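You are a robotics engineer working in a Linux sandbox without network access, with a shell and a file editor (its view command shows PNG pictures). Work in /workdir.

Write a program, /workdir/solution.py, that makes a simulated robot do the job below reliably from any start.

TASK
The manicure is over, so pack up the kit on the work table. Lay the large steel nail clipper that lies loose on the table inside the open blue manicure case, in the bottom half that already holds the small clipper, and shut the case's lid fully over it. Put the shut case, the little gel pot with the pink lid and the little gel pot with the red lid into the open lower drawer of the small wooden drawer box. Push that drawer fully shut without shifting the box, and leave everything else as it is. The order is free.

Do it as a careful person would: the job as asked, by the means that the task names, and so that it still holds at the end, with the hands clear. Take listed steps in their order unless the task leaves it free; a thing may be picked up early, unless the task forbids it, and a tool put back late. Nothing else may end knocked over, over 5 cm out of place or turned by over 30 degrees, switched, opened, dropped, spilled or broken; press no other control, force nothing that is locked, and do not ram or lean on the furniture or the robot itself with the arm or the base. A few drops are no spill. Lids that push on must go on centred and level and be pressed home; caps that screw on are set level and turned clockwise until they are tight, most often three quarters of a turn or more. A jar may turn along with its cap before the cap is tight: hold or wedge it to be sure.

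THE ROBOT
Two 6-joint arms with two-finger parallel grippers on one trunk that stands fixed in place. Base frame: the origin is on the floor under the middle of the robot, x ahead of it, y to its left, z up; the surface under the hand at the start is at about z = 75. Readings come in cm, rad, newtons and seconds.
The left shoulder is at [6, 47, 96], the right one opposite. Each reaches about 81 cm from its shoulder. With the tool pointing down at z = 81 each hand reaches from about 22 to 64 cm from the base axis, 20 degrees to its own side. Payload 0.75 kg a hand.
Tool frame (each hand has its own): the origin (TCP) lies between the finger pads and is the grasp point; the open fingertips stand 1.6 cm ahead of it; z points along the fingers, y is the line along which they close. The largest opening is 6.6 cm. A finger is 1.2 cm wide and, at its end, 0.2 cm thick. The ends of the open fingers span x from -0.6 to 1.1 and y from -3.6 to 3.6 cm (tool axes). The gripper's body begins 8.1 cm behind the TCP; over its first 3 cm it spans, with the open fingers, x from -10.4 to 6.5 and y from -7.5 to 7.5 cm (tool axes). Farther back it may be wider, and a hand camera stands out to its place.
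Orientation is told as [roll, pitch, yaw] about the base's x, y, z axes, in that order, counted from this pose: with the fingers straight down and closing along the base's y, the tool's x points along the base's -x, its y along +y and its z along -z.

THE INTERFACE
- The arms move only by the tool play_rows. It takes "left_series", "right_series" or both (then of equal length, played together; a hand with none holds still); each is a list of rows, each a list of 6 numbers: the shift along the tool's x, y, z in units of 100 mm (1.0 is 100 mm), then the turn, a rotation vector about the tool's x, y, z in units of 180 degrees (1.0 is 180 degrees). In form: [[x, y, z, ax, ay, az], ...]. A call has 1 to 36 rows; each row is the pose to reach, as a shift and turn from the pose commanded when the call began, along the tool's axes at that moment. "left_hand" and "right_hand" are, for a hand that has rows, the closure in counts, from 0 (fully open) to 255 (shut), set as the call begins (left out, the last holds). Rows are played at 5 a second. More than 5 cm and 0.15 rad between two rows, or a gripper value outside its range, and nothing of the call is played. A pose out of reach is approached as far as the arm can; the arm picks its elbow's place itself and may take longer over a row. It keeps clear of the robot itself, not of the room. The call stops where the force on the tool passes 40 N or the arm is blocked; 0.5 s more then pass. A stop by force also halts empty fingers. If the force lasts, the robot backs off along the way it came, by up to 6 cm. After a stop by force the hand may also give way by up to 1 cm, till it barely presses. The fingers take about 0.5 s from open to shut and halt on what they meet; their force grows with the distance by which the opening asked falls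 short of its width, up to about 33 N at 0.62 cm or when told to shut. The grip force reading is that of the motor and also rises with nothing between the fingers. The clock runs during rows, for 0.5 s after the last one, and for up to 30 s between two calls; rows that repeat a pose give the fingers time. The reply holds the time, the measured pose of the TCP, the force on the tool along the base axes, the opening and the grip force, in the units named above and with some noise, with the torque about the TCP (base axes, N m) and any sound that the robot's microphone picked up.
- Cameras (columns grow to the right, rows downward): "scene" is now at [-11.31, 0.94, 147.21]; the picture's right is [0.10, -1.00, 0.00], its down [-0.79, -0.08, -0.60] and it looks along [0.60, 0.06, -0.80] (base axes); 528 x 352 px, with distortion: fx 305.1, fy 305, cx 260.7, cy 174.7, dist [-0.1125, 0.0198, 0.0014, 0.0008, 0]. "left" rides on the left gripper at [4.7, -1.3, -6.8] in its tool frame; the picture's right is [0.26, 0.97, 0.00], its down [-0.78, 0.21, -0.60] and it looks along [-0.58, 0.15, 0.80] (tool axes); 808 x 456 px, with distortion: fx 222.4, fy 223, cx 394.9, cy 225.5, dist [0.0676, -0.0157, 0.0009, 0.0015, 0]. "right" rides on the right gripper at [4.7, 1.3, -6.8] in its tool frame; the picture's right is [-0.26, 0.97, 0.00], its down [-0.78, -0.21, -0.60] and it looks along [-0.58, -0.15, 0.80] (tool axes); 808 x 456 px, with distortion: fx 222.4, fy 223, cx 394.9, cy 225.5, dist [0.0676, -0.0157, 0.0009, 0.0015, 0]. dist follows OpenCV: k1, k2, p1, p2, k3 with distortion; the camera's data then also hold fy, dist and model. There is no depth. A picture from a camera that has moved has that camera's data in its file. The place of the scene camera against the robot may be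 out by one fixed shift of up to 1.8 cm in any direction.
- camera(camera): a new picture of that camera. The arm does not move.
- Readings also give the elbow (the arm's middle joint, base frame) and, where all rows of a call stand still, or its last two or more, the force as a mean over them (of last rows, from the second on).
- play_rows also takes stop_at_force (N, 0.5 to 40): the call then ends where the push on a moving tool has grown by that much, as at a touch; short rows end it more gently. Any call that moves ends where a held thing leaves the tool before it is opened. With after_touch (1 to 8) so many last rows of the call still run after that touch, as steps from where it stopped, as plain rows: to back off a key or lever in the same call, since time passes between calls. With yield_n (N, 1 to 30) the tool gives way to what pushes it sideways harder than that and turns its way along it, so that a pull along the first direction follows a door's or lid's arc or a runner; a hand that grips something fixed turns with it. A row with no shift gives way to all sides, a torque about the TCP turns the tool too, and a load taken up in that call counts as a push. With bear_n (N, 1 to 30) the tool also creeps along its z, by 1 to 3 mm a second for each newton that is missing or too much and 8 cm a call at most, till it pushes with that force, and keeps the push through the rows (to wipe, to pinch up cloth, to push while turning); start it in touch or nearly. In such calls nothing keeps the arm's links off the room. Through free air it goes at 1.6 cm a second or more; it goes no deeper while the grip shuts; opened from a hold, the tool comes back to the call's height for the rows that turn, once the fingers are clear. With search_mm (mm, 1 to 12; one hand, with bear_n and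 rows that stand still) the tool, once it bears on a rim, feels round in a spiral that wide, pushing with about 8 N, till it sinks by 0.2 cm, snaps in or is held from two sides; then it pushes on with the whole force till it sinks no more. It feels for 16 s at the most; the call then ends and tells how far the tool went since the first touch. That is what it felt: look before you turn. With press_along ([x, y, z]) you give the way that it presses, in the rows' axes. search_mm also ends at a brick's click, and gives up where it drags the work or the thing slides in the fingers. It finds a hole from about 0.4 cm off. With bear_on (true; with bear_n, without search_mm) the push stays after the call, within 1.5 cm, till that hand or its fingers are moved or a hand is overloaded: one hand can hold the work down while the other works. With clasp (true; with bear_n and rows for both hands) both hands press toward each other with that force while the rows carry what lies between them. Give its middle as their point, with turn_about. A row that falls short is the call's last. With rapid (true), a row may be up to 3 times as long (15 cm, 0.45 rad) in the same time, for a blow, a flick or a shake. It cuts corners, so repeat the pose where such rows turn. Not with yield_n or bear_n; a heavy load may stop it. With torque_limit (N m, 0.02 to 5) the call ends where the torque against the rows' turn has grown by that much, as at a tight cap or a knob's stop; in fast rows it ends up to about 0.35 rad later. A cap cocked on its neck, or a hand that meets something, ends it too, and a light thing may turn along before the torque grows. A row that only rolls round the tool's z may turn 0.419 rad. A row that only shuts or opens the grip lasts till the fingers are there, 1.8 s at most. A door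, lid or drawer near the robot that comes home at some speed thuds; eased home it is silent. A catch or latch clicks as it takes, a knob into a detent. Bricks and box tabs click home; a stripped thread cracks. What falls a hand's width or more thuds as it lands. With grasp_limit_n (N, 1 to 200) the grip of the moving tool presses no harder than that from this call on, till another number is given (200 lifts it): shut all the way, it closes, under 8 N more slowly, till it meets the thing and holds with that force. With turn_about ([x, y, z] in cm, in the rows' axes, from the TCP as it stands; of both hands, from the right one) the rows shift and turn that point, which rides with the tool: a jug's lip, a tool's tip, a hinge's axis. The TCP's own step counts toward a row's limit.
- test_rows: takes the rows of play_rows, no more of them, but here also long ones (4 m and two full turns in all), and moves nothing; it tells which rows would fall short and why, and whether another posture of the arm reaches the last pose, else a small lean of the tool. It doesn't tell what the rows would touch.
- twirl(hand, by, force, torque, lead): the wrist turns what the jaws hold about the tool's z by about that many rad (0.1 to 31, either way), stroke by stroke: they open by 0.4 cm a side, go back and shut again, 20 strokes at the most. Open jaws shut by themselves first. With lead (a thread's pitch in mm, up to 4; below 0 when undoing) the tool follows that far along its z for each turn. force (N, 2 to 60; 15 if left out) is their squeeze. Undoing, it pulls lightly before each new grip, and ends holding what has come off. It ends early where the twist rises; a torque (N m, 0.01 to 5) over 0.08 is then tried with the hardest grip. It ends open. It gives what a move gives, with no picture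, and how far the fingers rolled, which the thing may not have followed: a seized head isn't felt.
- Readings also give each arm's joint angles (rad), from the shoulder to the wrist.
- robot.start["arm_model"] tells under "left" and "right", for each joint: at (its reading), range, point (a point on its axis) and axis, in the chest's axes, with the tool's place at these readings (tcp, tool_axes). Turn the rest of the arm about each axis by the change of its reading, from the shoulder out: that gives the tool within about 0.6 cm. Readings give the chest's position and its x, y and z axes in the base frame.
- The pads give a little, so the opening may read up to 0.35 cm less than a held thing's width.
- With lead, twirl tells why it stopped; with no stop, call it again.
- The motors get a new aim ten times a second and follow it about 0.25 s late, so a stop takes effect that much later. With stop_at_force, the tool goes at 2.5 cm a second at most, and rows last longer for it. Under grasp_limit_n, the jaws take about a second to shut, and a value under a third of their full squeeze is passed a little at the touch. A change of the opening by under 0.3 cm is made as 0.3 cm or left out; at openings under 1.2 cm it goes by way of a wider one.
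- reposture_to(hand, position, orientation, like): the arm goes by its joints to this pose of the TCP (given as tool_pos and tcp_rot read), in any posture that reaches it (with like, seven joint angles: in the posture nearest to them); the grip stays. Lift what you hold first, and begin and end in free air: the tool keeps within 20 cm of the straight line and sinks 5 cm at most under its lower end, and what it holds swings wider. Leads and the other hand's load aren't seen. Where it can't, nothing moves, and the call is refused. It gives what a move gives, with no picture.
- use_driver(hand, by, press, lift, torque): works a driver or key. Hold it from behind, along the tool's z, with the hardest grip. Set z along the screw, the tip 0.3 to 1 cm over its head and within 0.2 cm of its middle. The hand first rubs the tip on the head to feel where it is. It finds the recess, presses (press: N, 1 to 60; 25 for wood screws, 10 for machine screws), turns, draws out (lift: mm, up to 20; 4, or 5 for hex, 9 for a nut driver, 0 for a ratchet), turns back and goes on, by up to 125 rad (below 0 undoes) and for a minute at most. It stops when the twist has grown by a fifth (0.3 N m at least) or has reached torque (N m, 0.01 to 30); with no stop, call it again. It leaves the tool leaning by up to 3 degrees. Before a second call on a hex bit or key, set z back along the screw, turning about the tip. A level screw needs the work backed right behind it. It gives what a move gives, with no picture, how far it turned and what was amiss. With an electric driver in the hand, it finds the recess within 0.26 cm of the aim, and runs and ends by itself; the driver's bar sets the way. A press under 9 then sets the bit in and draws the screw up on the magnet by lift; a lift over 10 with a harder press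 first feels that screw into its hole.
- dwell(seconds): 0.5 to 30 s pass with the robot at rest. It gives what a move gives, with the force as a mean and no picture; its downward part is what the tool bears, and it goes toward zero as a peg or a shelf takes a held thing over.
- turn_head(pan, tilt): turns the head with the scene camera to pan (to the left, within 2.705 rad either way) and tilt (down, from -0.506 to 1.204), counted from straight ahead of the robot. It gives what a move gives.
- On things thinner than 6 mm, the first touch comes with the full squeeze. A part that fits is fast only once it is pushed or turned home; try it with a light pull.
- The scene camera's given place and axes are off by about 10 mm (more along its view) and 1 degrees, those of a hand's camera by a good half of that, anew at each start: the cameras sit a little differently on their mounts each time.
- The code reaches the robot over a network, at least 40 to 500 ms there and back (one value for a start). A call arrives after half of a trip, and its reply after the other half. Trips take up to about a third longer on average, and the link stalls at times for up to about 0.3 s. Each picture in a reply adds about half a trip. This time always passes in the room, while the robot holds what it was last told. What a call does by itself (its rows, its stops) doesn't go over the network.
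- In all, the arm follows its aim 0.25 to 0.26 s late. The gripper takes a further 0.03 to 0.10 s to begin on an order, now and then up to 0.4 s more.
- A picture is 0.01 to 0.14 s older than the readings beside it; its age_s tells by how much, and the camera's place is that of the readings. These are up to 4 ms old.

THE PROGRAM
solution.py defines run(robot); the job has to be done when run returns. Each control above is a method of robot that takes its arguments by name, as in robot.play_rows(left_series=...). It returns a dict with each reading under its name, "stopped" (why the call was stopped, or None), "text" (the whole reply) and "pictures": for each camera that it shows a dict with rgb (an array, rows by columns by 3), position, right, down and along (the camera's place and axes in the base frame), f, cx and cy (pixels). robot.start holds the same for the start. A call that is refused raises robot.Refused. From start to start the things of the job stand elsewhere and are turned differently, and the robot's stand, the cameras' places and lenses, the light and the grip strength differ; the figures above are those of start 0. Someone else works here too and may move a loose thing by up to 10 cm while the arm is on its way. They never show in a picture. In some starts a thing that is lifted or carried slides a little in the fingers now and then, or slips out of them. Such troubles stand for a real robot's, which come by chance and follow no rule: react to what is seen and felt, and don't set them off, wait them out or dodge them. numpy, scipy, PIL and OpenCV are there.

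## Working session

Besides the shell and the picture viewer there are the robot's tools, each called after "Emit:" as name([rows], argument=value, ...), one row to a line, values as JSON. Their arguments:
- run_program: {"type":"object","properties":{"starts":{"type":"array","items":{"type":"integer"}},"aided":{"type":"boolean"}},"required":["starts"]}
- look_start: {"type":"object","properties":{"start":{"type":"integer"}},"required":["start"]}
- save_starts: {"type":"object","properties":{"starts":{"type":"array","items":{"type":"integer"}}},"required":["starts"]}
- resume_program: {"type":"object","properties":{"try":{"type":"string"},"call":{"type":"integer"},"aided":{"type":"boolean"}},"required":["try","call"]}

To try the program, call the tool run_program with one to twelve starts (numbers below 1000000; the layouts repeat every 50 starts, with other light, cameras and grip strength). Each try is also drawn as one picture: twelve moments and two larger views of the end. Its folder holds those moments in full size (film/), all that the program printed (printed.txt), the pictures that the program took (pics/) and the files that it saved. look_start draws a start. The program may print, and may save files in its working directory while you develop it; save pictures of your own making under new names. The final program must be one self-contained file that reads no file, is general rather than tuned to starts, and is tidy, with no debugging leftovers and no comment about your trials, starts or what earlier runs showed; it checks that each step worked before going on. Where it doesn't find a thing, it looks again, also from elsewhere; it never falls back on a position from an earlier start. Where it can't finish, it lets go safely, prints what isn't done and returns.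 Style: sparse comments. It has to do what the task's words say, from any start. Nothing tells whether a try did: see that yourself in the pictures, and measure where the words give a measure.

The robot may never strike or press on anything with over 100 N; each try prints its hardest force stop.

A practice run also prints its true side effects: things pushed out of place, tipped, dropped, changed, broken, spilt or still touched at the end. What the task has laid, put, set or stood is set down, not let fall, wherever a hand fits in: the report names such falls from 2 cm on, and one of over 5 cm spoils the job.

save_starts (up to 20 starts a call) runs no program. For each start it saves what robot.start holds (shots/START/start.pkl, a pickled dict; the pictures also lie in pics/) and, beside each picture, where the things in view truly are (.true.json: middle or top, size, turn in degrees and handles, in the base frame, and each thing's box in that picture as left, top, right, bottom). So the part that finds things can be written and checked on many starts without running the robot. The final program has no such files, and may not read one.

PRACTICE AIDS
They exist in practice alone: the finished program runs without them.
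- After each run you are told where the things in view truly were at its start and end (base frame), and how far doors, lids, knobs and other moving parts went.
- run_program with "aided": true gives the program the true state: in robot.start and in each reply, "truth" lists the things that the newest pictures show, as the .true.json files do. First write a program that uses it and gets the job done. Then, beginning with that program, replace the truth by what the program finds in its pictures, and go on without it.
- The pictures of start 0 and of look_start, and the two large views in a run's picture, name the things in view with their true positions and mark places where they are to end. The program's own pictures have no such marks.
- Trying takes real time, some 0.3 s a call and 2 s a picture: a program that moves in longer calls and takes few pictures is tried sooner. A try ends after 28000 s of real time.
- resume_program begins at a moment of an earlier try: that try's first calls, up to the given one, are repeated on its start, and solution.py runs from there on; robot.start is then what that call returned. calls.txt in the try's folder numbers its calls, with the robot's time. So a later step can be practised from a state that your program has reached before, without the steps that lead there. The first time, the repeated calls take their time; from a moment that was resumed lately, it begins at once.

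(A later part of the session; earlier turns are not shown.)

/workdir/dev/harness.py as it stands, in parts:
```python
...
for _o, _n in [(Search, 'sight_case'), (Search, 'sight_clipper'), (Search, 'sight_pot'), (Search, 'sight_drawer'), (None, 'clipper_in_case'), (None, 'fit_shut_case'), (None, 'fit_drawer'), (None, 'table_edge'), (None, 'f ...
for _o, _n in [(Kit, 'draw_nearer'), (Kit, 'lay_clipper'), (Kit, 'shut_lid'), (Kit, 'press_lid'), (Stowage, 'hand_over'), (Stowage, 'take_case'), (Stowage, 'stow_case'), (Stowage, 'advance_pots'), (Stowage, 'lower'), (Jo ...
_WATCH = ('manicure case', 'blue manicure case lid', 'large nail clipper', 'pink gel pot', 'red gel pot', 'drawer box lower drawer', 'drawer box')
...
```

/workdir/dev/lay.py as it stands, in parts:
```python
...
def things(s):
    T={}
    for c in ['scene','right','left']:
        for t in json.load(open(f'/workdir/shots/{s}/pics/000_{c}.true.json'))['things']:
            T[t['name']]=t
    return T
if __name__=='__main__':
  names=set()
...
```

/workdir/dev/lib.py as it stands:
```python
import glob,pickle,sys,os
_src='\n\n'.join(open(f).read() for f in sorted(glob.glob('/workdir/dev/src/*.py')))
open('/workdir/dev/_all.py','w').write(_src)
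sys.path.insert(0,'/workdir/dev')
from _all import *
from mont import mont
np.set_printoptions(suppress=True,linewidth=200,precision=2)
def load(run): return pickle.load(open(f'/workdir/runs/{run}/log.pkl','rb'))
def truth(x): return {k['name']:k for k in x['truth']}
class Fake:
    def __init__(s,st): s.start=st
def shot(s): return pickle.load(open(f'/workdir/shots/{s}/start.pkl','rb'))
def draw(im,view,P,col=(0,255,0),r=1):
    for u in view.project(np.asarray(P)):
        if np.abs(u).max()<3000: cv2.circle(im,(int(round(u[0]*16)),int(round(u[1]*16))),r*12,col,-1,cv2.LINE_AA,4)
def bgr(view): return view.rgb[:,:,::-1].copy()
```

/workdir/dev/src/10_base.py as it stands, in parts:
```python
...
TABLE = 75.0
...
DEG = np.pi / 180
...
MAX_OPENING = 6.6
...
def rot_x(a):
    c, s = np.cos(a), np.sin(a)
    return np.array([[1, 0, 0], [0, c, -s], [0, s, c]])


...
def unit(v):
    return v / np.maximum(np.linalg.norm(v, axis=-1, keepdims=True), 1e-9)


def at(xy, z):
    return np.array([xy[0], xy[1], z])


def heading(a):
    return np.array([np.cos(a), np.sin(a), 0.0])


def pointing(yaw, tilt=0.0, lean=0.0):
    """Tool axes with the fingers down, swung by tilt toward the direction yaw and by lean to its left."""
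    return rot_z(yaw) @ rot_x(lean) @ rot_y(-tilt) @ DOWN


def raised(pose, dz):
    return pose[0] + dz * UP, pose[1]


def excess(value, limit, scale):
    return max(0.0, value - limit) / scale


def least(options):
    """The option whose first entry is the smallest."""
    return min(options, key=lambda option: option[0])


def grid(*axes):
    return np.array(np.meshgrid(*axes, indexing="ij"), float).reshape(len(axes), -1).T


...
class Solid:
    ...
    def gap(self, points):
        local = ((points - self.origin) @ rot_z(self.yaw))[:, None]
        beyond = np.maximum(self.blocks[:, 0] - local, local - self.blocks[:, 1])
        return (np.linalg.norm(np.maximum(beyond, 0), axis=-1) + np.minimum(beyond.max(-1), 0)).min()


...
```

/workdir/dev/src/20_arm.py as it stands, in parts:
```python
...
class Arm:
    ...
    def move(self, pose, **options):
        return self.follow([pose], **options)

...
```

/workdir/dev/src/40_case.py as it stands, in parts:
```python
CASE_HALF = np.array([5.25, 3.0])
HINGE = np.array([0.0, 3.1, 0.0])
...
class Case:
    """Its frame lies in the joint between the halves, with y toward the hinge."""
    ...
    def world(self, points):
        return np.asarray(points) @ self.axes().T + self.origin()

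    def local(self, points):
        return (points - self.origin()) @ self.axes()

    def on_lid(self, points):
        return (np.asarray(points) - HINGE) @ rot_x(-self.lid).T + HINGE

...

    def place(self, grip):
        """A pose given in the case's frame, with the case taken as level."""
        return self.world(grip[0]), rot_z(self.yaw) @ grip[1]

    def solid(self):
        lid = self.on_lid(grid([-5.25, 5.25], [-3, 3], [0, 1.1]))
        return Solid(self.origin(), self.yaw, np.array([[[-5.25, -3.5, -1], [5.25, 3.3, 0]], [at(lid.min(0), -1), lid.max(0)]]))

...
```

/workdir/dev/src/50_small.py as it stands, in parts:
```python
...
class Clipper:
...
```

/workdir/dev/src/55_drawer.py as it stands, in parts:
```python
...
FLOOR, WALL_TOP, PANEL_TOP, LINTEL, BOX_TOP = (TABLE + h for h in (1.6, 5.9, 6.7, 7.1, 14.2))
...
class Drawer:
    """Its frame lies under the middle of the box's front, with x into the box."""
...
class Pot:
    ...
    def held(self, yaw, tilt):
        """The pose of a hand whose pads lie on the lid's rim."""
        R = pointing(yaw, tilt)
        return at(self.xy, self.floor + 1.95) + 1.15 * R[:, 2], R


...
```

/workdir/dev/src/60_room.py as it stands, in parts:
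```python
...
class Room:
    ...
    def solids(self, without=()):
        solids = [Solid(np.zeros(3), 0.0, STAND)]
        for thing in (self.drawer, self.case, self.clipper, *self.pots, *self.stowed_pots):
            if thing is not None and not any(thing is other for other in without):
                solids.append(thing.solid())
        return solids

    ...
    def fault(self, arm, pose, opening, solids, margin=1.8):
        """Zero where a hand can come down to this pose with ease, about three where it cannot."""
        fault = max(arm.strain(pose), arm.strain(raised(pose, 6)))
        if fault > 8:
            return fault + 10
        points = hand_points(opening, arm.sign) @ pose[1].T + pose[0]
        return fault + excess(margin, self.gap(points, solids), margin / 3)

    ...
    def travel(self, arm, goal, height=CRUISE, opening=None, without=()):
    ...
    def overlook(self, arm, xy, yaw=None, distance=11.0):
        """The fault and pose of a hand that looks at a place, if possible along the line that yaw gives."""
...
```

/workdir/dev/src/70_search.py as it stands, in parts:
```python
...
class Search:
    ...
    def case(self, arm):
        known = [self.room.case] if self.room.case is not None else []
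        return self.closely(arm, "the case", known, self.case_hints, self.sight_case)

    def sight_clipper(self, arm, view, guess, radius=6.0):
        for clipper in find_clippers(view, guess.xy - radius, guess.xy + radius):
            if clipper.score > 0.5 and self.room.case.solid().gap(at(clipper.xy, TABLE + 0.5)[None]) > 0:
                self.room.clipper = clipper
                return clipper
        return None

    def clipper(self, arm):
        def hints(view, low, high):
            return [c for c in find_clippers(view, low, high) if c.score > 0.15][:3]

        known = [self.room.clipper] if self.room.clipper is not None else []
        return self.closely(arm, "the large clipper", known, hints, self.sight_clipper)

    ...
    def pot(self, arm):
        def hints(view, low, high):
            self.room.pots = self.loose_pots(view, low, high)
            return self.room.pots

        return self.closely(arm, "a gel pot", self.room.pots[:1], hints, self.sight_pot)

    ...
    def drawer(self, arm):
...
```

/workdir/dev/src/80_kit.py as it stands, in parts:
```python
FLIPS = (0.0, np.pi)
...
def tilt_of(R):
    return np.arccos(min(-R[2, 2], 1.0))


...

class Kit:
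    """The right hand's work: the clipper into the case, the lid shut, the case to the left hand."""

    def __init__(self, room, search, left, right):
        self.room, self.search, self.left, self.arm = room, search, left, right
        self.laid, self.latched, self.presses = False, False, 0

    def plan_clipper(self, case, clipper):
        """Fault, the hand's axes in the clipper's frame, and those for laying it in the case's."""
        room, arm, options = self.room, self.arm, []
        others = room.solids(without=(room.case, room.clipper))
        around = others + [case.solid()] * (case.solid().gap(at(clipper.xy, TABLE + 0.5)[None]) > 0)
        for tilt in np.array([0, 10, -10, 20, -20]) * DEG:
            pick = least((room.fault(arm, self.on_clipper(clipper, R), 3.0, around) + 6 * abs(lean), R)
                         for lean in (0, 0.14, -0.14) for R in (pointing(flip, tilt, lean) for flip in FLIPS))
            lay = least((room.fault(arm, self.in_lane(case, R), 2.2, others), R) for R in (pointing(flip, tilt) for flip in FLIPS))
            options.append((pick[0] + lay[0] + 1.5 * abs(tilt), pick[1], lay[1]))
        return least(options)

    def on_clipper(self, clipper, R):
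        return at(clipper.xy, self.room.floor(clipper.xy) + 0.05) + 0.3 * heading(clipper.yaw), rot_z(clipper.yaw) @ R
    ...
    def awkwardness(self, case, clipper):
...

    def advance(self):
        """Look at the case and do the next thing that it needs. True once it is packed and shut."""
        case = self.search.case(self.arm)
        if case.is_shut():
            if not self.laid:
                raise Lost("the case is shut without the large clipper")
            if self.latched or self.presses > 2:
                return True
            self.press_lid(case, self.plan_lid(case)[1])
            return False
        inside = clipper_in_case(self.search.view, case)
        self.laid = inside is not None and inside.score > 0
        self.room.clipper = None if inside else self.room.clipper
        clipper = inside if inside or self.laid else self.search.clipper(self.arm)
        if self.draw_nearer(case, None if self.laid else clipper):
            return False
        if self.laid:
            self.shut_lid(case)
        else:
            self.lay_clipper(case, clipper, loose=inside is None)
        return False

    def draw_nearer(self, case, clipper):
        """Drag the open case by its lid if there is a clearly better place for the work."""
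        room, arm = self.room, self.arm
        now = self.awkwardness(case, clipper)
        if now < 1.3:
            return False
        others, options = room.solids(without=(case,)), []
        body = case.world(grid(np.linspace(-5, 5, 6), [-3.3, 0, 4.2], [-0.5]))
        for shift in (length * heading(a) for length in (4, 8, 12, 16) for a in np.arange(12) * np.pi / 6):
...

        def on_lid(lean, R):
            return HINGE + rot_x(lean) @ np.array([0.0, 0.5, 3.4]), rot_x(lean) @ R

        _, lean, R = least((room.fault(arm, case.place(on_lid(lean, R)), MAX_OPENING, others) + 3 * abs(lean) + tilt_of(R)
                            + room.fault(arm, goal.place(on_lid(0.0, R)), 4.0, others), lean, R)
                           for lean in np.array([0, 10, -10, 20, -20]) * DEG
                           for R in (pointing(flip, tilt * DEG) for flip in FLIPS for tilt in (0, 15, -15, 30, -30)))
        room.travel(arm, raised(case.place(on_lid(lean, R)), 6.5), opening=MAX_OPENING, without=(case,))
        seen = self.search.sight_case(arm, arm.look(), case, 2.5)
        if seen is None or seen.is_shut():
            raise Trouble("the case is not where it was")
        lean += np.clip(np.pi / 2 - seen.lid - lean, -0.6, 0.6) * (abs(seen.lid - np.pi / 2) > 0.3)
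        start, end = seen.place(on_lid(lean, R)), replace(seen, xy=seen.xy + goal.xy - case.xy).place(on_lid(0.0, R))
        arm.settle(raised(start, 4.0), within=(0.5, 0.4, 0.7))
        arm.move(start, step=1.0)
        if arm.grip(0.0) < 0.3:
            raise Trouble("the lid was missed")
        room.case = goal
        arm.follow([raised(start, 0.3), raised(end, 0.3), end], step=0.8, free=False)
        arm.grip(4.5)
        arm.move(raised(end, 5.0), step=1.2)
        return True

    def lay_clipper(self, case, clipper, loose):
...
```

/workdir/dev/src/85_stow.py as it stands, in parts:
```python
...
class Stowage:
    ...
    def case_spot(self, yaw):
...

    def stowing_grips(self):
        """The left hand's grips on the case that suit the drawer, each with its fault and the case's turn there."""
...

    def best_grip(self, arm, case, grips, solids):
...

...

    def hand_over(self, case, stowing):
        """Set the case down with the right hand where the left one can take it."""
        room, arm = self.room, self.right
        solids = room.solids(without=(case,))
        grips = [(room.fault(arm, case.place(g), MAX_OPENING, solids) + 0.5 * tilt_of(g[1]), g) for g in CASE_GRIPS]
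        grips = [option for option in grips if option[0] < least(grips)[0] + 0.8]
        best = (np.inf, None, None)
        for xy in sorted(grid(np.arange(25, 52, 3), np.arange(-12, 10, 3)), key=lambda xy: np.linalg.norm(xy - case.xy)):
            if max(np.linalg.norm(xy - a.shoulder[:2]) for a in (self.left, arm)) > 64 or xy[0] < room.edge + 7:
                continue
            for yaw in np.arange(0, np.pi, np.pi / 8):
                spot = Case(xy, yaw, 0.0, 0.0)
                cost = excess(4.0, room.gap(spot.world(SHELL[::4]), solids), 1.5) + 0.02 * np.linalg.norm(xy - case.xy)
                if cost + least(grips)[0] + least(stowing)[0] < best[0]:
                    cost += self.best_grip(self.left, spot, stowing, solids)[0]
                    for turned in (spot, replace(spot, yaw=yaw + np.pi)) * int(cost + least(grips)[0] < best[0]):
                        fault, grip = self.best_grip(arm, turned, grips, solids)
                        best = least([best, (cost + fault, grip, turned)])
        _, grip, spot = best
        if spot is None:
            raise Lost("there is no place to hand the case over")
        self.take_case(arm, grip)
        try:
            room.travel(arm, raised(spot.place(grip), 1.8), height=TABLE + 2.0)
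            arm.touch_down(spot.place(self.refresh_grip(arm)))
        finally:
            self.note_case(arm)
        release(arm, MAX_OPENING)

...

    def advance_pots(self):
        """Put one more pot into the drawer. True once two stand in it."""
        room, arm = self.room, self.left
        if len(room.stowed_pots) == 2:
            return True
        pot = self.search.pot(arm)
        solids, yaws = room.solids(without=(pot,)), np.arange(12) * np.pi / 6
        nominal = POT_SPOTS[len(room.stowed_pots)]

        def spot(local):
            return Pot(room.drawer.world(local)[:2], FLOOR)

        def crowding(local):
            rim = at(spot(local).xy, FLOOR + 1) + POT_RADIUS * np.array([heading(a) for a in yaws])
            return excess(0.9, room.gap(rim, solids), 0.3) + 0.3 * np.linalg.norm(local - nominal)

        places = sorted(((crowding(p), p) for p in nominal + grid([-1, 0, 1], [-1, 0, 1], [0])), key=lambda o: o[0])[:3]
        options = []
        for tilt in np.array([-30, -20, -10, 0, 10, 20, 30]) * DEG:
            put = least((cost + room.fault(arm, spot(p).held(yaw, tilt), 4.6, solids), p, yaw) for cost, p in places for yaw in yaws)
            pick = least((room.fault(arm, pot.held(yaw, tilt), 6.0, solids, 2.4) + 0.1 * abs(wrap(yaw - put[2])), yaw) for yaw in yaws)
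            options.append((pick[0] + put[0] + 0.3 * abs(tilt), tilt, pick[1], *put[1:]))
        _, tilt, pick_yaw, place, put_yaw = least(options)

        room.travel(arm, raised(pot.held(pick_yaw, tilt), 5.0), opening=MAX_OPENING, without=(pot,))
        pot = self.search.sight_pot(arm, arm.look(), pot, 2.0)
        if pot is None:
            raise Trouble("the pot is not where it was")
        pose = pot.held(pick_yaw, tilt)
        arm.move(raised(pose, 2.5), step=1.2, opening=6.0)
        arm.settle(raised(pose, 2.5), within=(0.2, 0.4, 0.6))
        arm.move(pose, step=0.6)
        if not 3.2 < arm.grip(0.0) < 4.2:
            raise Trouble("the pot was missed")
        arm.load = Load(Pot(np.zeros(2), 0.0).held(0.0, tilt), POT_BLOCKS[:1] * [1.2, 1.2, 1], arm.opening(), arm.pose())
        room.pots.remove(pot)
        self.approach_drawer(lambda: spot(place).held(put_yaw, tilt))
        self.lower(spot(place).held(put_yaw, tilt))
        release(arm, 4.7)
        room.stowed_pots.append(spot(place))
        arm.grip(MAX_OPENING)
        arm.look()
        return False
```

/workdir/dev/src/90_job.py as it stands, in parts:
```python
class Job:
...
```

Emit:
run_program(starts=[1], aided=true)

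```text
start 1: the program ran to its end; ended at 25 s after 16 calls; force stops 0; side effects: none; picture: runs/011_start1/film.png
truly, at the start (base frame, cm): large nail clipper middle [44.0, -33.6, 75.1], turned 159.0 degrees; manicure case middle [43.8, -10.9, 75.7], turned 32.0 degrees; blue manicure case lid middle [41.5, -7.3, 79.1], turned to 92.3 degrees (shut 0.0, open 180.0); inside of the drawer box lower drawer top [44.8, 15.0, 76.6], turned -90.0 degrees; pink gel pot middle [37.0, 37.0, 76.0], turned -90.0 degrees; red gel pot middle [27.0, 35.0, 76.0], turned -90.0 degrees; drawer box lower drawer middle [44.5, 15.0, 77.8], slid to 14.0 (shut 0.0, open 14.5); pink gel pot lid middle [37.0, 37.0, 76.9], turned -90.0 degrees; drawer box upper drawer middle [58.5, 15.0, 84.4], slid to 0.0 (shut 0.0, open 14.5); red gel pot lid middle [27.0, 35.0, 76.9], turned -90.0 degrees; blue set small nail clipper lever middle [42.2, -10.3, 75.8], turned to -0.0 degrees (shut 0.0, open 174.0); blue set small clipper elastic middle [41.8, -10.5, 75.7], slid to 0.24 (shut 0.0, open 0.6); blue set small nail clipper jaw middle [42.1, -10.3, 75.7], turned to -0.0 degrees (shut 0.0, open 2.0); small nail clipper middle [41.7, -10.6, 75.5], turned 32.0 degrees; blue set spare elastic middle [42.5, -11.6, 75.5], slid to -0.0 (shut 0.0, open 0.6); blue set large clipper elastic middle [43.3, -12.8, 75.6], slid to -0.0 (shut 0.0, open 0.6)
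truly, at the end (base frame, cm): large nail clipper middle [44.0, -33.6, 75.1], turned 159.0 degrees; manicure case middle [43.8, -10.9, 75.7], turned 32.0 degrees; blue manicure case lid middle [41.5, -7.3, 79.1], turned to 92.3 degrees (shut 0.0, open 180.0); inside of the drawer box lower drawer top [44.8, 15.0, 76.6], turned -90.0 degrees; pink gel pot middle [37.0, 37.0, 76.0], turned -90.0 degrees; red gel pot middle [27.0, 35.0, 76.0], turned -90.0 degrees; drawer box lower drawer middle [44.5, 15.0, 77.8], slid to 14.0 (shut 0.0, open 14.5); blue set large nail clipper lever middle [43.4, -33.4, 75.4], turned to -0.0 degrees (shut 0.0, open 174.0); blue set large nail clipper jaw middle [43.5, -33.4, 75.3], turned to -0.0 degrees (shut 0.0, open 2.0); blue gel pot lid middle [56.5, -34.9, 76.9], turned -76.0 degrees; gel brush middle [47.3, -45.1, 75.4], turned -86.0 degrees; blue gel pot middle [56.5, -34.9, 76.0], turned -76.0 degrees; dial middle [56.0, -45.0, 79.8], turned to 0.0 degrees (shut 0.0, open 355.0); kitchen timer middle [56.0, -45.0, 76.7], turned -90.0 degrees; red gel pot lid middle [27.0, 35.0, 76.9], turned -90.0 degrees; kettle switch middle [63.8, -41.8, 78.8], turned to 0.0 degrees (shut 0.0, open 14.0)
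truly, parts that move: blue manicure case lid turns from 0 (shut) to 180 (open) degrees: 92.3 at the start, 92.3 to 92.3 on the way, 92.3 at the end; drawer box lower drawer slides from 0 (shut) to 145 (open) mm: 140 at the start, 140 to 140 on the way, 140 at the end; drawer box upper drawer slides from 0 (shut) to 145 (open) mm: 0 at the start, 0 to 0 on the way, 0 at the end; blue set small nail clipper lever turns from 0 (shut) to 174 (open) degrees: -0 at the start, -0 to -0 on the way, -0 at the end; blue set small clipper elastic slides from 0 (shut) to 6 (open) mm: 2.4 at the start, 2.4 to 2.4 on the way, 2.4 at the end; blue set small nail clipper jaw turns from 0 (shut) to 2 (open) degrees: -0 at the start, -0 to -0 on the way, -0 at the end; blue set spare elastic slides from 0 (shut) to 6 (open) mm: -0 at the start, -0 to -0 on the way, -0 at the end; blue set large clipper elastic slides from 0 (shut) to 6 (open) mm: -0 at the start, -0 to -0 on the way, -0 at the end
tion.py", line 1261, in draw_nearer
    now = self.awkwardness(case, clipper)
  File "solution.py", line 1234, in awkwardness
    return self.plan_lid(case)[0] + (self.plan_clipper(case, clipper)[0] if clipper else 0.0)
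                                     ~~~~~~~~~~~~~~~~~^^^^^^^^^^^^^^^
  File "solution.py", line 1214, in plan_clipper
    around = others + [case.solid()] * (case.solid().gap(at(clipper.xy, TABLE + 0.5)[None]) > 0)
                      ~~~~~~~~~~~~~~~^~~~~~~~~~~~~~~~~~~~~~~~~~~~~~~~~~~~~~~~~~~~~~~~~~~~~~~~~~~
TypeError: can't multiply sequence by non-int of type 'numpy.bool'
```

```bash
cd /workdir/dev; python3 - <<'E'
s=open('src/80_kit.py').read()
s=s.replace("around = others + [case.solid()] * (case.solid().gap(at(clipper.xy, TABLE + 0.5)[None]) > 0)","around = others if case.covers(clipper.xy) else others + [case.solid()]")
a=s.index('    def draw_nearer'); b=s.index('        room.travel(arm, raised(case.place(on_lid(lean, R)), 6.5)')
s=s[:a]+'''    def better_place(self, case, clipper):
        """A place that the open case can be dragged to and that is clearly better for the work, if there is one."""
        room, now = self.room, self.awkwardness(case, clipper)
        if now < 1.3:
            return None
        others, options = room.solids(without=(case,)), [(now - 0.6, None)]
        body = case.world(grid(np.linspace(-5, 5, 6), [-3.3, 0, 4.2], [-0.5]))
        for shift in (length * heading(a) for length in (4, 8, 12, 16) for a in np.arange(12) * np.pi / 6):
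            goal = replace(case, xy=case.xy + shift[:2])
            if goal.xy[0] > min(room.edge + 8, case.xy[0] - 0.1) and np.linalg.norm(goal.xy - self.arm.shoulder[:2]) < 56:
                gaps = [room.gap(body + unit(shift) * s, others) for s in np.arange(1, np.linalg.norm(shift) + 0.1)]
                cost = np.mean([excess(3.0, gap, 1.5) for gap in gaps]) + excess(min(gaps[0], 1.0), min(gaps), 0.2) + 0.03 * len(gaps)
                if cost < least(options)[0]:
                    options.append((cost + self.awkwardness(goal, clipper), goal))
        return least(options)[1]

    def plan_drag(self, case, goal):
        room, arm, others = self.room, self.arm, self.room.solids(without=(case,))
        return least((room.fault(arm, case.place(on_lid(lean, R)), MAX_OPENING, others) + 3 * abs(lean) + tilt_of(R)
                      + room.fault(arm, goal.place(on_lid(0.0, R)), 4.5, others), lean, R)
                     for lean in np.array([0, 10, -10, 20, -20]) * DEG
                     for R in (pointing(flip, tilt * DEG) for flip in FLIPS for tilt in (0, 15, -15, 30, -30)))

    def drag(self, case, goal):
        room, arm = self.room, self.arm
        _, lean, R = self.plan_drag(case, goal)
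'''+s[b:]
s=s.replace('''        arm.move(raised(end, 5.0), step=1.2)
        return True
''','''        arm.move(raised(end, 5.0), step=1.2)
''')
s=s.replace('''        if self.draw_nearer(case, None if self.laid else clipper):
            return False
        if self.laid:
''','''        goal = self.better_place(case, None if self.laid else clipper)
        if goal is not None:
            self.drag(case, goal)
        elif self.laid:
''')
s=s.replace('''class Kit:''','''def on_lid(lean, R):
    """The pose, in the case's frame, of fingers astride the lid, which stands that far from upright."""
    return HINGE + rot_x(lean) @ np.array([0.0, 0.5, 3.4]), rot_x(lean) @ R


class Kit:''')
open('src/80_kit.py','w').write(s)

s=open('src/40_case.py').read()
s=s.replace('''    def place(self, grip):''','''    def covers(self, xy):
        return bool((np.abs(self.local(at(xy, self.floor + 1))[:2]) < CASE_HALF).all())

    def place(self, grip):''')
open('src/40_case.py','w').write(s)
s=open('src/70_search.py').read()
s=s.replace("self.room.case.solid().gap(at(clipper.xy, TABLE + 0.5)[None]) > 0","not self.room.case.covers(clipper.xy)")
open('src/70_search.py','w').write(s)

s=open('src/85_stow.py').read()
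s=s.replace('''    def hand_over(self, case, stowing):
        """Set the case down with the right hand where the left one can take it."""
''','''    def plan_handover(self, case, stowing):
        """Cost, the right hand's grip, and a place for the case where the left hand can take it."""
''').replace('''        _, grip, spot = best
        if spot is None:''','''        return best

    def hand_over(self, case, stowing):
        room, arm = self.room, self.right
        _, grip, spot = self.plan_handover(case, stowing)
        if spot is None:''')
a=s.index('    def advance_pots'); b=s.index('        solids, yaws = room.solids(without=(pot,))'); c=s.index('        _, tilt, pick_yaw, place, put_yaw = least(options)'); d=s.index('        room.travel(arm, raised(pot.held(pick_yaw')
head=s[a:b]; body=s[b:c].replace('''        def spot(local):
            return Pot(room.drawer.world(local)[:2], FLOOR)

''','').replace('spot(','self.pot_spot(')
s=s[:a]+'''    def pot_spot(self, local):
        return Pot(self.room.drawer.world(local)[:2], FLOOR)

    def plan_pot(self, pot):
        """Fault, the hand's tilt, its yaw for taking the pot, the place in the drawer and its yaw there."""
        room, arm = self.room, self.left
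'''+body+'''        return least(options)

'''+head+'''        _, tilt, pick_yaw, place, put_yaw = self.plan_pot(pot)
'''+s[d:].replace('spot(place)','self.pot_spot(place)')
open('src/85_stow.py','w').write(s)
E
sed -i "s/(Kit, 'draw_nearer')/(Kit, 'drag')/" harness.py
cat > t16.py <<'E'
from lib import *
from lay import things
import time,sys
from multiprocessing import Pool
MISS={46:(23,-20),8:(42,-30),4:(36,-35),44:(67,-54),40:(44,-44),35:(47,-26),24:(49,-39),15:(40,-38)}
def one(s):
    T=things(s); j=Job(Fake(shot(s))); r=j.room; d=T['inside of the drawer box lower drawer']['top']; t=time.time()
    r.drawer=Drawer(np.array([d[0]+7.2,d[1]])); r.edge=max(d[0]-25,22)
    c=r.case=Case(np.array(T['manicure case']['centre'][:2]),T['manicure case']['yaw']*DEG)
    k=T.get('large nail clipper'); k=r.clipper=Clipper(np.array(k['centre'][:2]),k['yaw']*DEG) if k else Clipper(np.array([40.,-35]))
    r.pots=[Pot(np.array(d[:2])+o) for o in ([-17.8,20],[-7.8,22])]
    o=f'{s:2d} look {r.overlook(j.right,c.xy,c.yaw)[0]:.1f} {r.overlook(j.right,k.xy)[0]:.1f} awk {j.kit.awkwardness(c,k):.1f}'
    g=j.kit.better_place(c,k)
    if g: f,lean,R=j.kit.plan_drag(c,g); o+=f' drag {(g.xy-c.xy).round().astype(int)} f{f:.1f} l{lean/DEG:.0f} t{tilt_of(R)/DEG:.0f} awk {j.kit.awkwardness(g,k):.1f}'; c=g
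    r.clipper=None; c=r.case=replace(c,lid=0.,rock=0.); G=j.stowage.stowing_grips()
    f=j.stowage.best_grip(j.left,c,G,r.solids(without=(c,)))[0]; o+=f' | stow {least(G)[0]:.1f} direct {min(f,9):.1f}'
    if f>least(G)[0]+1.5: f,g,sp=j.stowage.plan_handover(c,G); o+=f' over {f:.1f} {sp.xy.astype(int)} {sp.yaw/DEG:.0f} t{tilt_of(g[1])/DEG:.0f}'
    r.case=j.stowage.case_spot(0)
    for p in list(r.pots):
        f,tl,y0,pl,y1=j.stowage.plan_pot(p); o+=f' | {r.overlook(j.left,p.xy)[0]:.1f} pot {f:.1f} t{tl/DEG:.0f} {y0/DEG:.0f}>{y1/DEG:.0f}'; r.pots.remove(p); r.stowed_pots.append(j.stowage.pot_spot(pl))
    return o+f' {time.time()-t:.0f}s'
if __name__=='__main__':
    print('\n'.join(Pool(4).map(one,[int(a) for a in sys.argv[1:]] or range(50))))
E
nproc; OMP_NUM_THREADS=1 python3 t16.py
```

```text
2
 0 look 0.0 0.3 awk 0.0 | stow 0.9 direct 9.0 over 1.5 [34 -9] 90 t0 | 0.0 pot 0.4 t-20 240>210 | 0.0 pot 0.1 t10 210>180 1s
 1 look 0.0 0.0 awk 0.0 | stow 0.4 direct 9.0 over 0.8 [31  0] 270 t0 | 0.0 pot 0.5 t-20 300>210 | 0.0 pot 0.1 t10 210>180 1s
 2 look 0.1 0.0 awk 1.1 | stow 0.4 direct 9.0 over 0.9 [31  0] 45 t0 | 0.0 pot 0.5 t-20 300>210 | 0.0 pot 0.1 t10 210>180 1s
 3 look 0.0 0.0 awk 0.5 | stow 0.9 direct 9.0 over 1.3 [34 -9] 90 t0 | 0.0 pot 0.4 t-20 240>210 | 0.0 pot 0.1 t10 210>180 1s
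 4 look 0.1 0.0 awk 0.0 | stow 0.4 direct 0.9 | 0.0 pot 0.5 t-20 300>210 | 0.0 pot 0.1 t10 210>180 0s
 5 look 0.0 0.0 awk 0.8 | stow 0.5 direct 9.0 over 1.4 [31 -9] 112 t0 | 0.0 pot 0.5 t-20 300>210 | 0.0 pot 0.1 t10 210>180 1s
 6 look 0.1 0.0 awk 0.9 | stow 0.4 direct 3.5 over 0.7 [31  0] 45 t0 | 0.0 pot 0.5 t-20 300>210 | 0.0 pot 0.1 t10 210>180 1s
 7 look 0.0 0.0 awk 0.5 | stow 0.5 direct 9.0 over 1.1 [34  3] 270 t0 | 0.0 pot 0.4 t-20 270>210 | 0.0 pot 0.1 t10 210>180 1s
 8 look 0.1 0.0 awk 0.0 | stow 0.4 direct 6.6 over 0.7 [37  0] 0 t0 | 0.0 pot 0.4 t-20 270>210 | 0.0 pot 0.2 t10 210>180 1s
 9 look 0.1 0.0 awk 1.3 drag [0 4] f0.0 l0 t0 awk 0.3 | stow 0.4 direct 9.0 over 1.2 [34 -9] 112 t0 | 0.3 pot 1.4 t-20 0>210 | 0.0 pot 0.1 t10 210>180 2s
10 look 0.1 0.0 awk 1.4 drag [-3  2] f0.0 l0 t0 awk 0.2 | stow 0.5 direct 9.0 over 1.3 [31 -9] 112 t0 | 0.0 pot 0.5 t-20 300>210 | 0.0 pot 0.1 t10 210>180 2s
11 look 0.0 0.0 awk 0.5 | stow 0.4 direct 9.0 over 0.9 [31  0] 90 t10 | 0.0 pot 0.5 t-20 300>210 | 0.0 pot 0.1 t10 210>180 1s
12 look 0.3 0.0 awk 0.9 | stow 0.5 direct 9.0 over 1.1 [34  3] 68 t10 | 0.0 pot 0.4 t-20 270>210 | 0.0 pot 0.1 t10 210>180 1s
13 look 0.1 0.0 awk 0.3 | stow 0.4 direct 9.0 over 3.6 [40 -3] 337 t0 | 0.3 pot 1.4 t-20 0>210 | 0.0 pot 0.1 t10 210>180 1s
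14 look 0.0 0.0 awk 0.3 | stow 0.4 direct 9.0 over 0.7 [31  0] 270 t0 | 0.0 pot 0.5 t-20 300>210 | 0.0 pot 0.1 t10 210>180 1s
15 look 0.7 0.0 awk 11.3 drag [  0 -16] f0.3 l0 t15 awk 0.0 | stow 0.4 direct 9.0 over 0.8 [31  0] 90 t0 | 0.0 pot 0.5 t-20 300>210 | 0.0 pot 0.1 t10 210>180 1s
16 look 0.0 0.0 awk 0.3 | stow 0.5 direct 9.0 over 1.1 [34  3] 270 t0 | 0.0 pot 0.4 t-20 270>210 | 0.0 pot 0.1 t10 210>180 1s
17 look 0.1 0.0 awk 0.5 | stow 0.4 direct 9.0 over 1.1 [31 -9] 112 t0 | 0.3 pot 1.4 t-20 0>210 | 0.0 pot 0.1 t10 210>180 1s
18 look 0.1 0.0 awk 0.9 | stow 0.4 direct 9.0 over 0.9 [31  0] 90 t0 | 0.0 pot 0.5 t-20 300>210 | 0.0 pot 0.1 t10 210>180 1s
19 look 0.3 0.3 awk 0.2 | stow 0.9 direct 9.0 over 1.4 [34 -9] 90 t0 | 0.0 pot 0.4 t-20 240>210 | 0.0 pot 0.1 t10 210>180 1s
20 look 0.9 0.0 awk 6.3 drag [ 0 -8] f0.0 l0 t0 awk 0.3 | stow 0.4 direct 5.0 over 0.8 [31  0] 90 t0 | 0.0 pot 0.5 t-20 300>210 | 0.0 pot 0.1 t10 210>180 2s
21 look 0.1 0.0 awk 0.4 | stow 0.5 direct 9.0 over 1.5 [31 -9] 112 t10 | 0.0 pot 0.5 t-20 300>210 | 0.0 pot 0.1 t10 210>180 1s
22 look 0.3 0.0 awk 2.8 drag [-4 -7] f0.3 l0 t15 awk 0.0 | stow 0.5 direct 9.0 over 1.3 [31 -9] 112 t0 | 0.0 pot 0.5 t-20 300>210 | 0.0 pot 0.1 t10 210>180 1s
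23 look 0.1 0.3 awk 0.3 | stow 0.9 direct 9.0 over 1.3 [34 -9] 90 t0 | 0.0 pot 0.4 t-20 240>210 | 0.0 pot 0.1 t10 210>180 1s
24 look 0.9 0.0 awk 11.7 drag [ -6 -10] f1.0 l20 t0 awk 0.0 | stow 0.5 direct 7.0 over 1.0 [34  3] 90 t0 | 0.0 pot 0.4 t-20 270>210 | 0.0 pot 0.1 t10 210>180 1s
25 look 0.1 0.0 awk 0.2 | stow 0.9 direct 7.6 over 1.3 [37 -6] 90 t0 | 0.0 pot 0.4 t-20 240>210 | 0.0 pot 0.8 t10 210>180 1s
26 look 0.1 0.0 awk 0.0 | stow 0.4 direct 2.0 over 0.6 [31  0] 90 t0 | 0.0 pot 0.5 t-20 300>210 | 0.0 pot 0.1 t10 210>180 1s
27 look 0.6 0.0 awk 1.6 drag [-4 -7] f0.3 l0 t15 awk 0.0 | stow 0.4 direct 8.3 over 0.8 [31  0] 90 t0 | 0.0 pot 0.5 t-20 300>210 | 0.0 pot 0.1 t10 210>180 1s
28 look 0.5 0.0 awk 0.8 | stow 0.4 direct 1.8 | 0.3 pot 1.4 t-20 0>210 | 0.0 pot 0.1 t10 210>180 1s
29 look 0.2 0.0 awk 0.0 | stow 0.4 direct 4.3 over 0.7 [31  0] 45 t0 | 0.0 pot 0.5 t-20 300>210 | 0.0 pot 0.1 t10 210>180 1s
30 look 0.0 0.0 awk 0.0 | stow 0.5 direct 9.0 over 1.3 [31 -9] 112 t0 | 0.0 pot 0.5 t-20 300>210 | 0.0 pot 0.1 t10 210>180 1s
31 look 1.2 0.0 awk 11.9 drag [-10  -6] f0.5 l-10 t0 awk 0.0 | stow 0.4 direct 4.5 over 0.7 [37  0] 0 t0 | 0.0 pot 0.4 t-20 270>210 | 0.0 pot 0.2 t10 210>180 1s
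32 look 0.4 0.0 awk 4.7 drag [-8  0] f0.5 l10 t0 awk 0.0 | stow 0.4 direct 4.8 over 0.8 [31  0] 90 t0 | 0.0 pot 0.5 t-20 300>210 | 0.0 pot 0.1 t10 210>180 1s
33 look 0.0 0.0 awk 0.3 | stow 0.9 direct 9.0 over 1.3 [34 -9] 90 t0 | 0.0 pot 0.4 t-20 240>210 | 0.0 pot 0.1 t10 210>180 1s
34 look 0.1 0.0 awk 0.3 | stow 0.4 direct 3.6 over 0.6 [31  0] 90 t0 | 0.0 pot 0.5 t-20 300>210 | 0.0 pot 0.1 t10 210>180 1s
35 look 0.4 0.0 awk 0.6 | stow 0.4 direct 8.2 over 0.9 [31  0] 225 t10 | 0.0 pot 0.5 t-20 300>210 | 0.0 pot 0.1 t10 210>180 1s
36 look 0.1 0.0 awk 0.3 | stow 0.4 direct 9.0 over 0.9 [31  0] 90 t0 | 0.0 pot 0.5 t-20 300>210 | 0.0 pot 0.1 t10 210>180 1s
37 look 0.3 0.0 awk 0.3 | stow 0.5 direct 5.2 over 0.8 [34  3] 68 t10 | 0.0 pot 0.4 t-20 270>210 | 0.0 pot 0.1 t10 210>180 1s
38 look 0.1 0.1 awk 0.0 | stow 0.5 direct 6.5 over 1.1 [31 -9] 112 t0 | 0.0 pot 0.5 t-20 300>210 | 0.0 pot 0.1 t10 210>180 1s
39 look 0.1 0.3 awk 1.4 | stow 0.4 direct 9.0 over 1.2 [34 -9] 112 t0 | 0.3 pot 1.4 t-20 0>210 | 0.0 pot 0.1 t10 210>180 2s
40 look 0.1 0.0 awk 0.2 | stow 0.5 direct 0.9 | 0.0 pot 0.4 t-20 270>210 | 0.0 pot 0.1 t10 210>180 1s
41 look 0.9 0.0 awk 1.5 drag [ 0 -8] f0.0 l0 t0 awk 0.0 | stow 0.4 direct 9.0 over 1.1 [31  0] 90 t0 | 0.0 pot 0.5 t-20 300>210 | 0.0 pot 0.1 t10 210>180 1s
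42 look 0.0 0.0 awk 0.0 | stow 0.5 direct 9.0 over 1.1 [34  3] 270 t0 | 0.0 pot 0.4 t-20 270>210 | 0.0 pot 0.1 t10 210>180 1s
43 look 0.1 0.0 awk 0.3 | stow 0.4 direct 1.0 | 0.0 pot 0.5 t-20 300>210 | 0.0 pot 0.1 t10 210>180 1s
44 look 0.1 0.0 awk 0.0 | stow 0.9 direct 9.0 over 1.2 [43 -3] 90 t0 | 0.0 pot 0.6 t-20 90>180 | 0.0 pot 4.2 t0 210>180 1s
45 look 0.0 0.3 awk 1.6 | stow 0.9 direct 4.4 over 1.1 [37 -6] 90 t0 | 0.0 pot 0.4 t-20 240>210 | 0.0 pot 0.8 t10 210>180 1s
46 look 0.0 0.0 awk 0.0 | stow 0.4 direct 9.0 over 1.3 [34 -9] 112 t0 | 0.3 pot 1.4 t-20 0>210 | 0.0 pot 0.1 t10 210>180 1s
47 look 0.3 0.0 awk 2.2 drag [-8  0] f0.0 l0 t0 awk 0.7 | stow 0.5 direct 9.0 over 1.3 [31 -9] 112 t0 | 0.0 pot 0.5 t-20 300>210 | 0.0 pot 0.1 t10 210>180 1s
48 look 0.1 0.0 awk 0.0 | stow 0.4 direct 8.4 over 0.8 [31  0] 90 t0 | 0.0 pot 0.5 t-20 300>210 | 0.0 pot 0.1 t10 210>180 1s
49 look 0.2 0.0 awk 1.8 drag [4 0] f0.0 l0 t0 awk 0.5 | stow 0.5 direct 9.0 over 1.5 [31 -9] 112 t0 | 0.0 pot 0.5 t-20 300>210 | 0.0 pot 0.1 t10 210>180 1s
```

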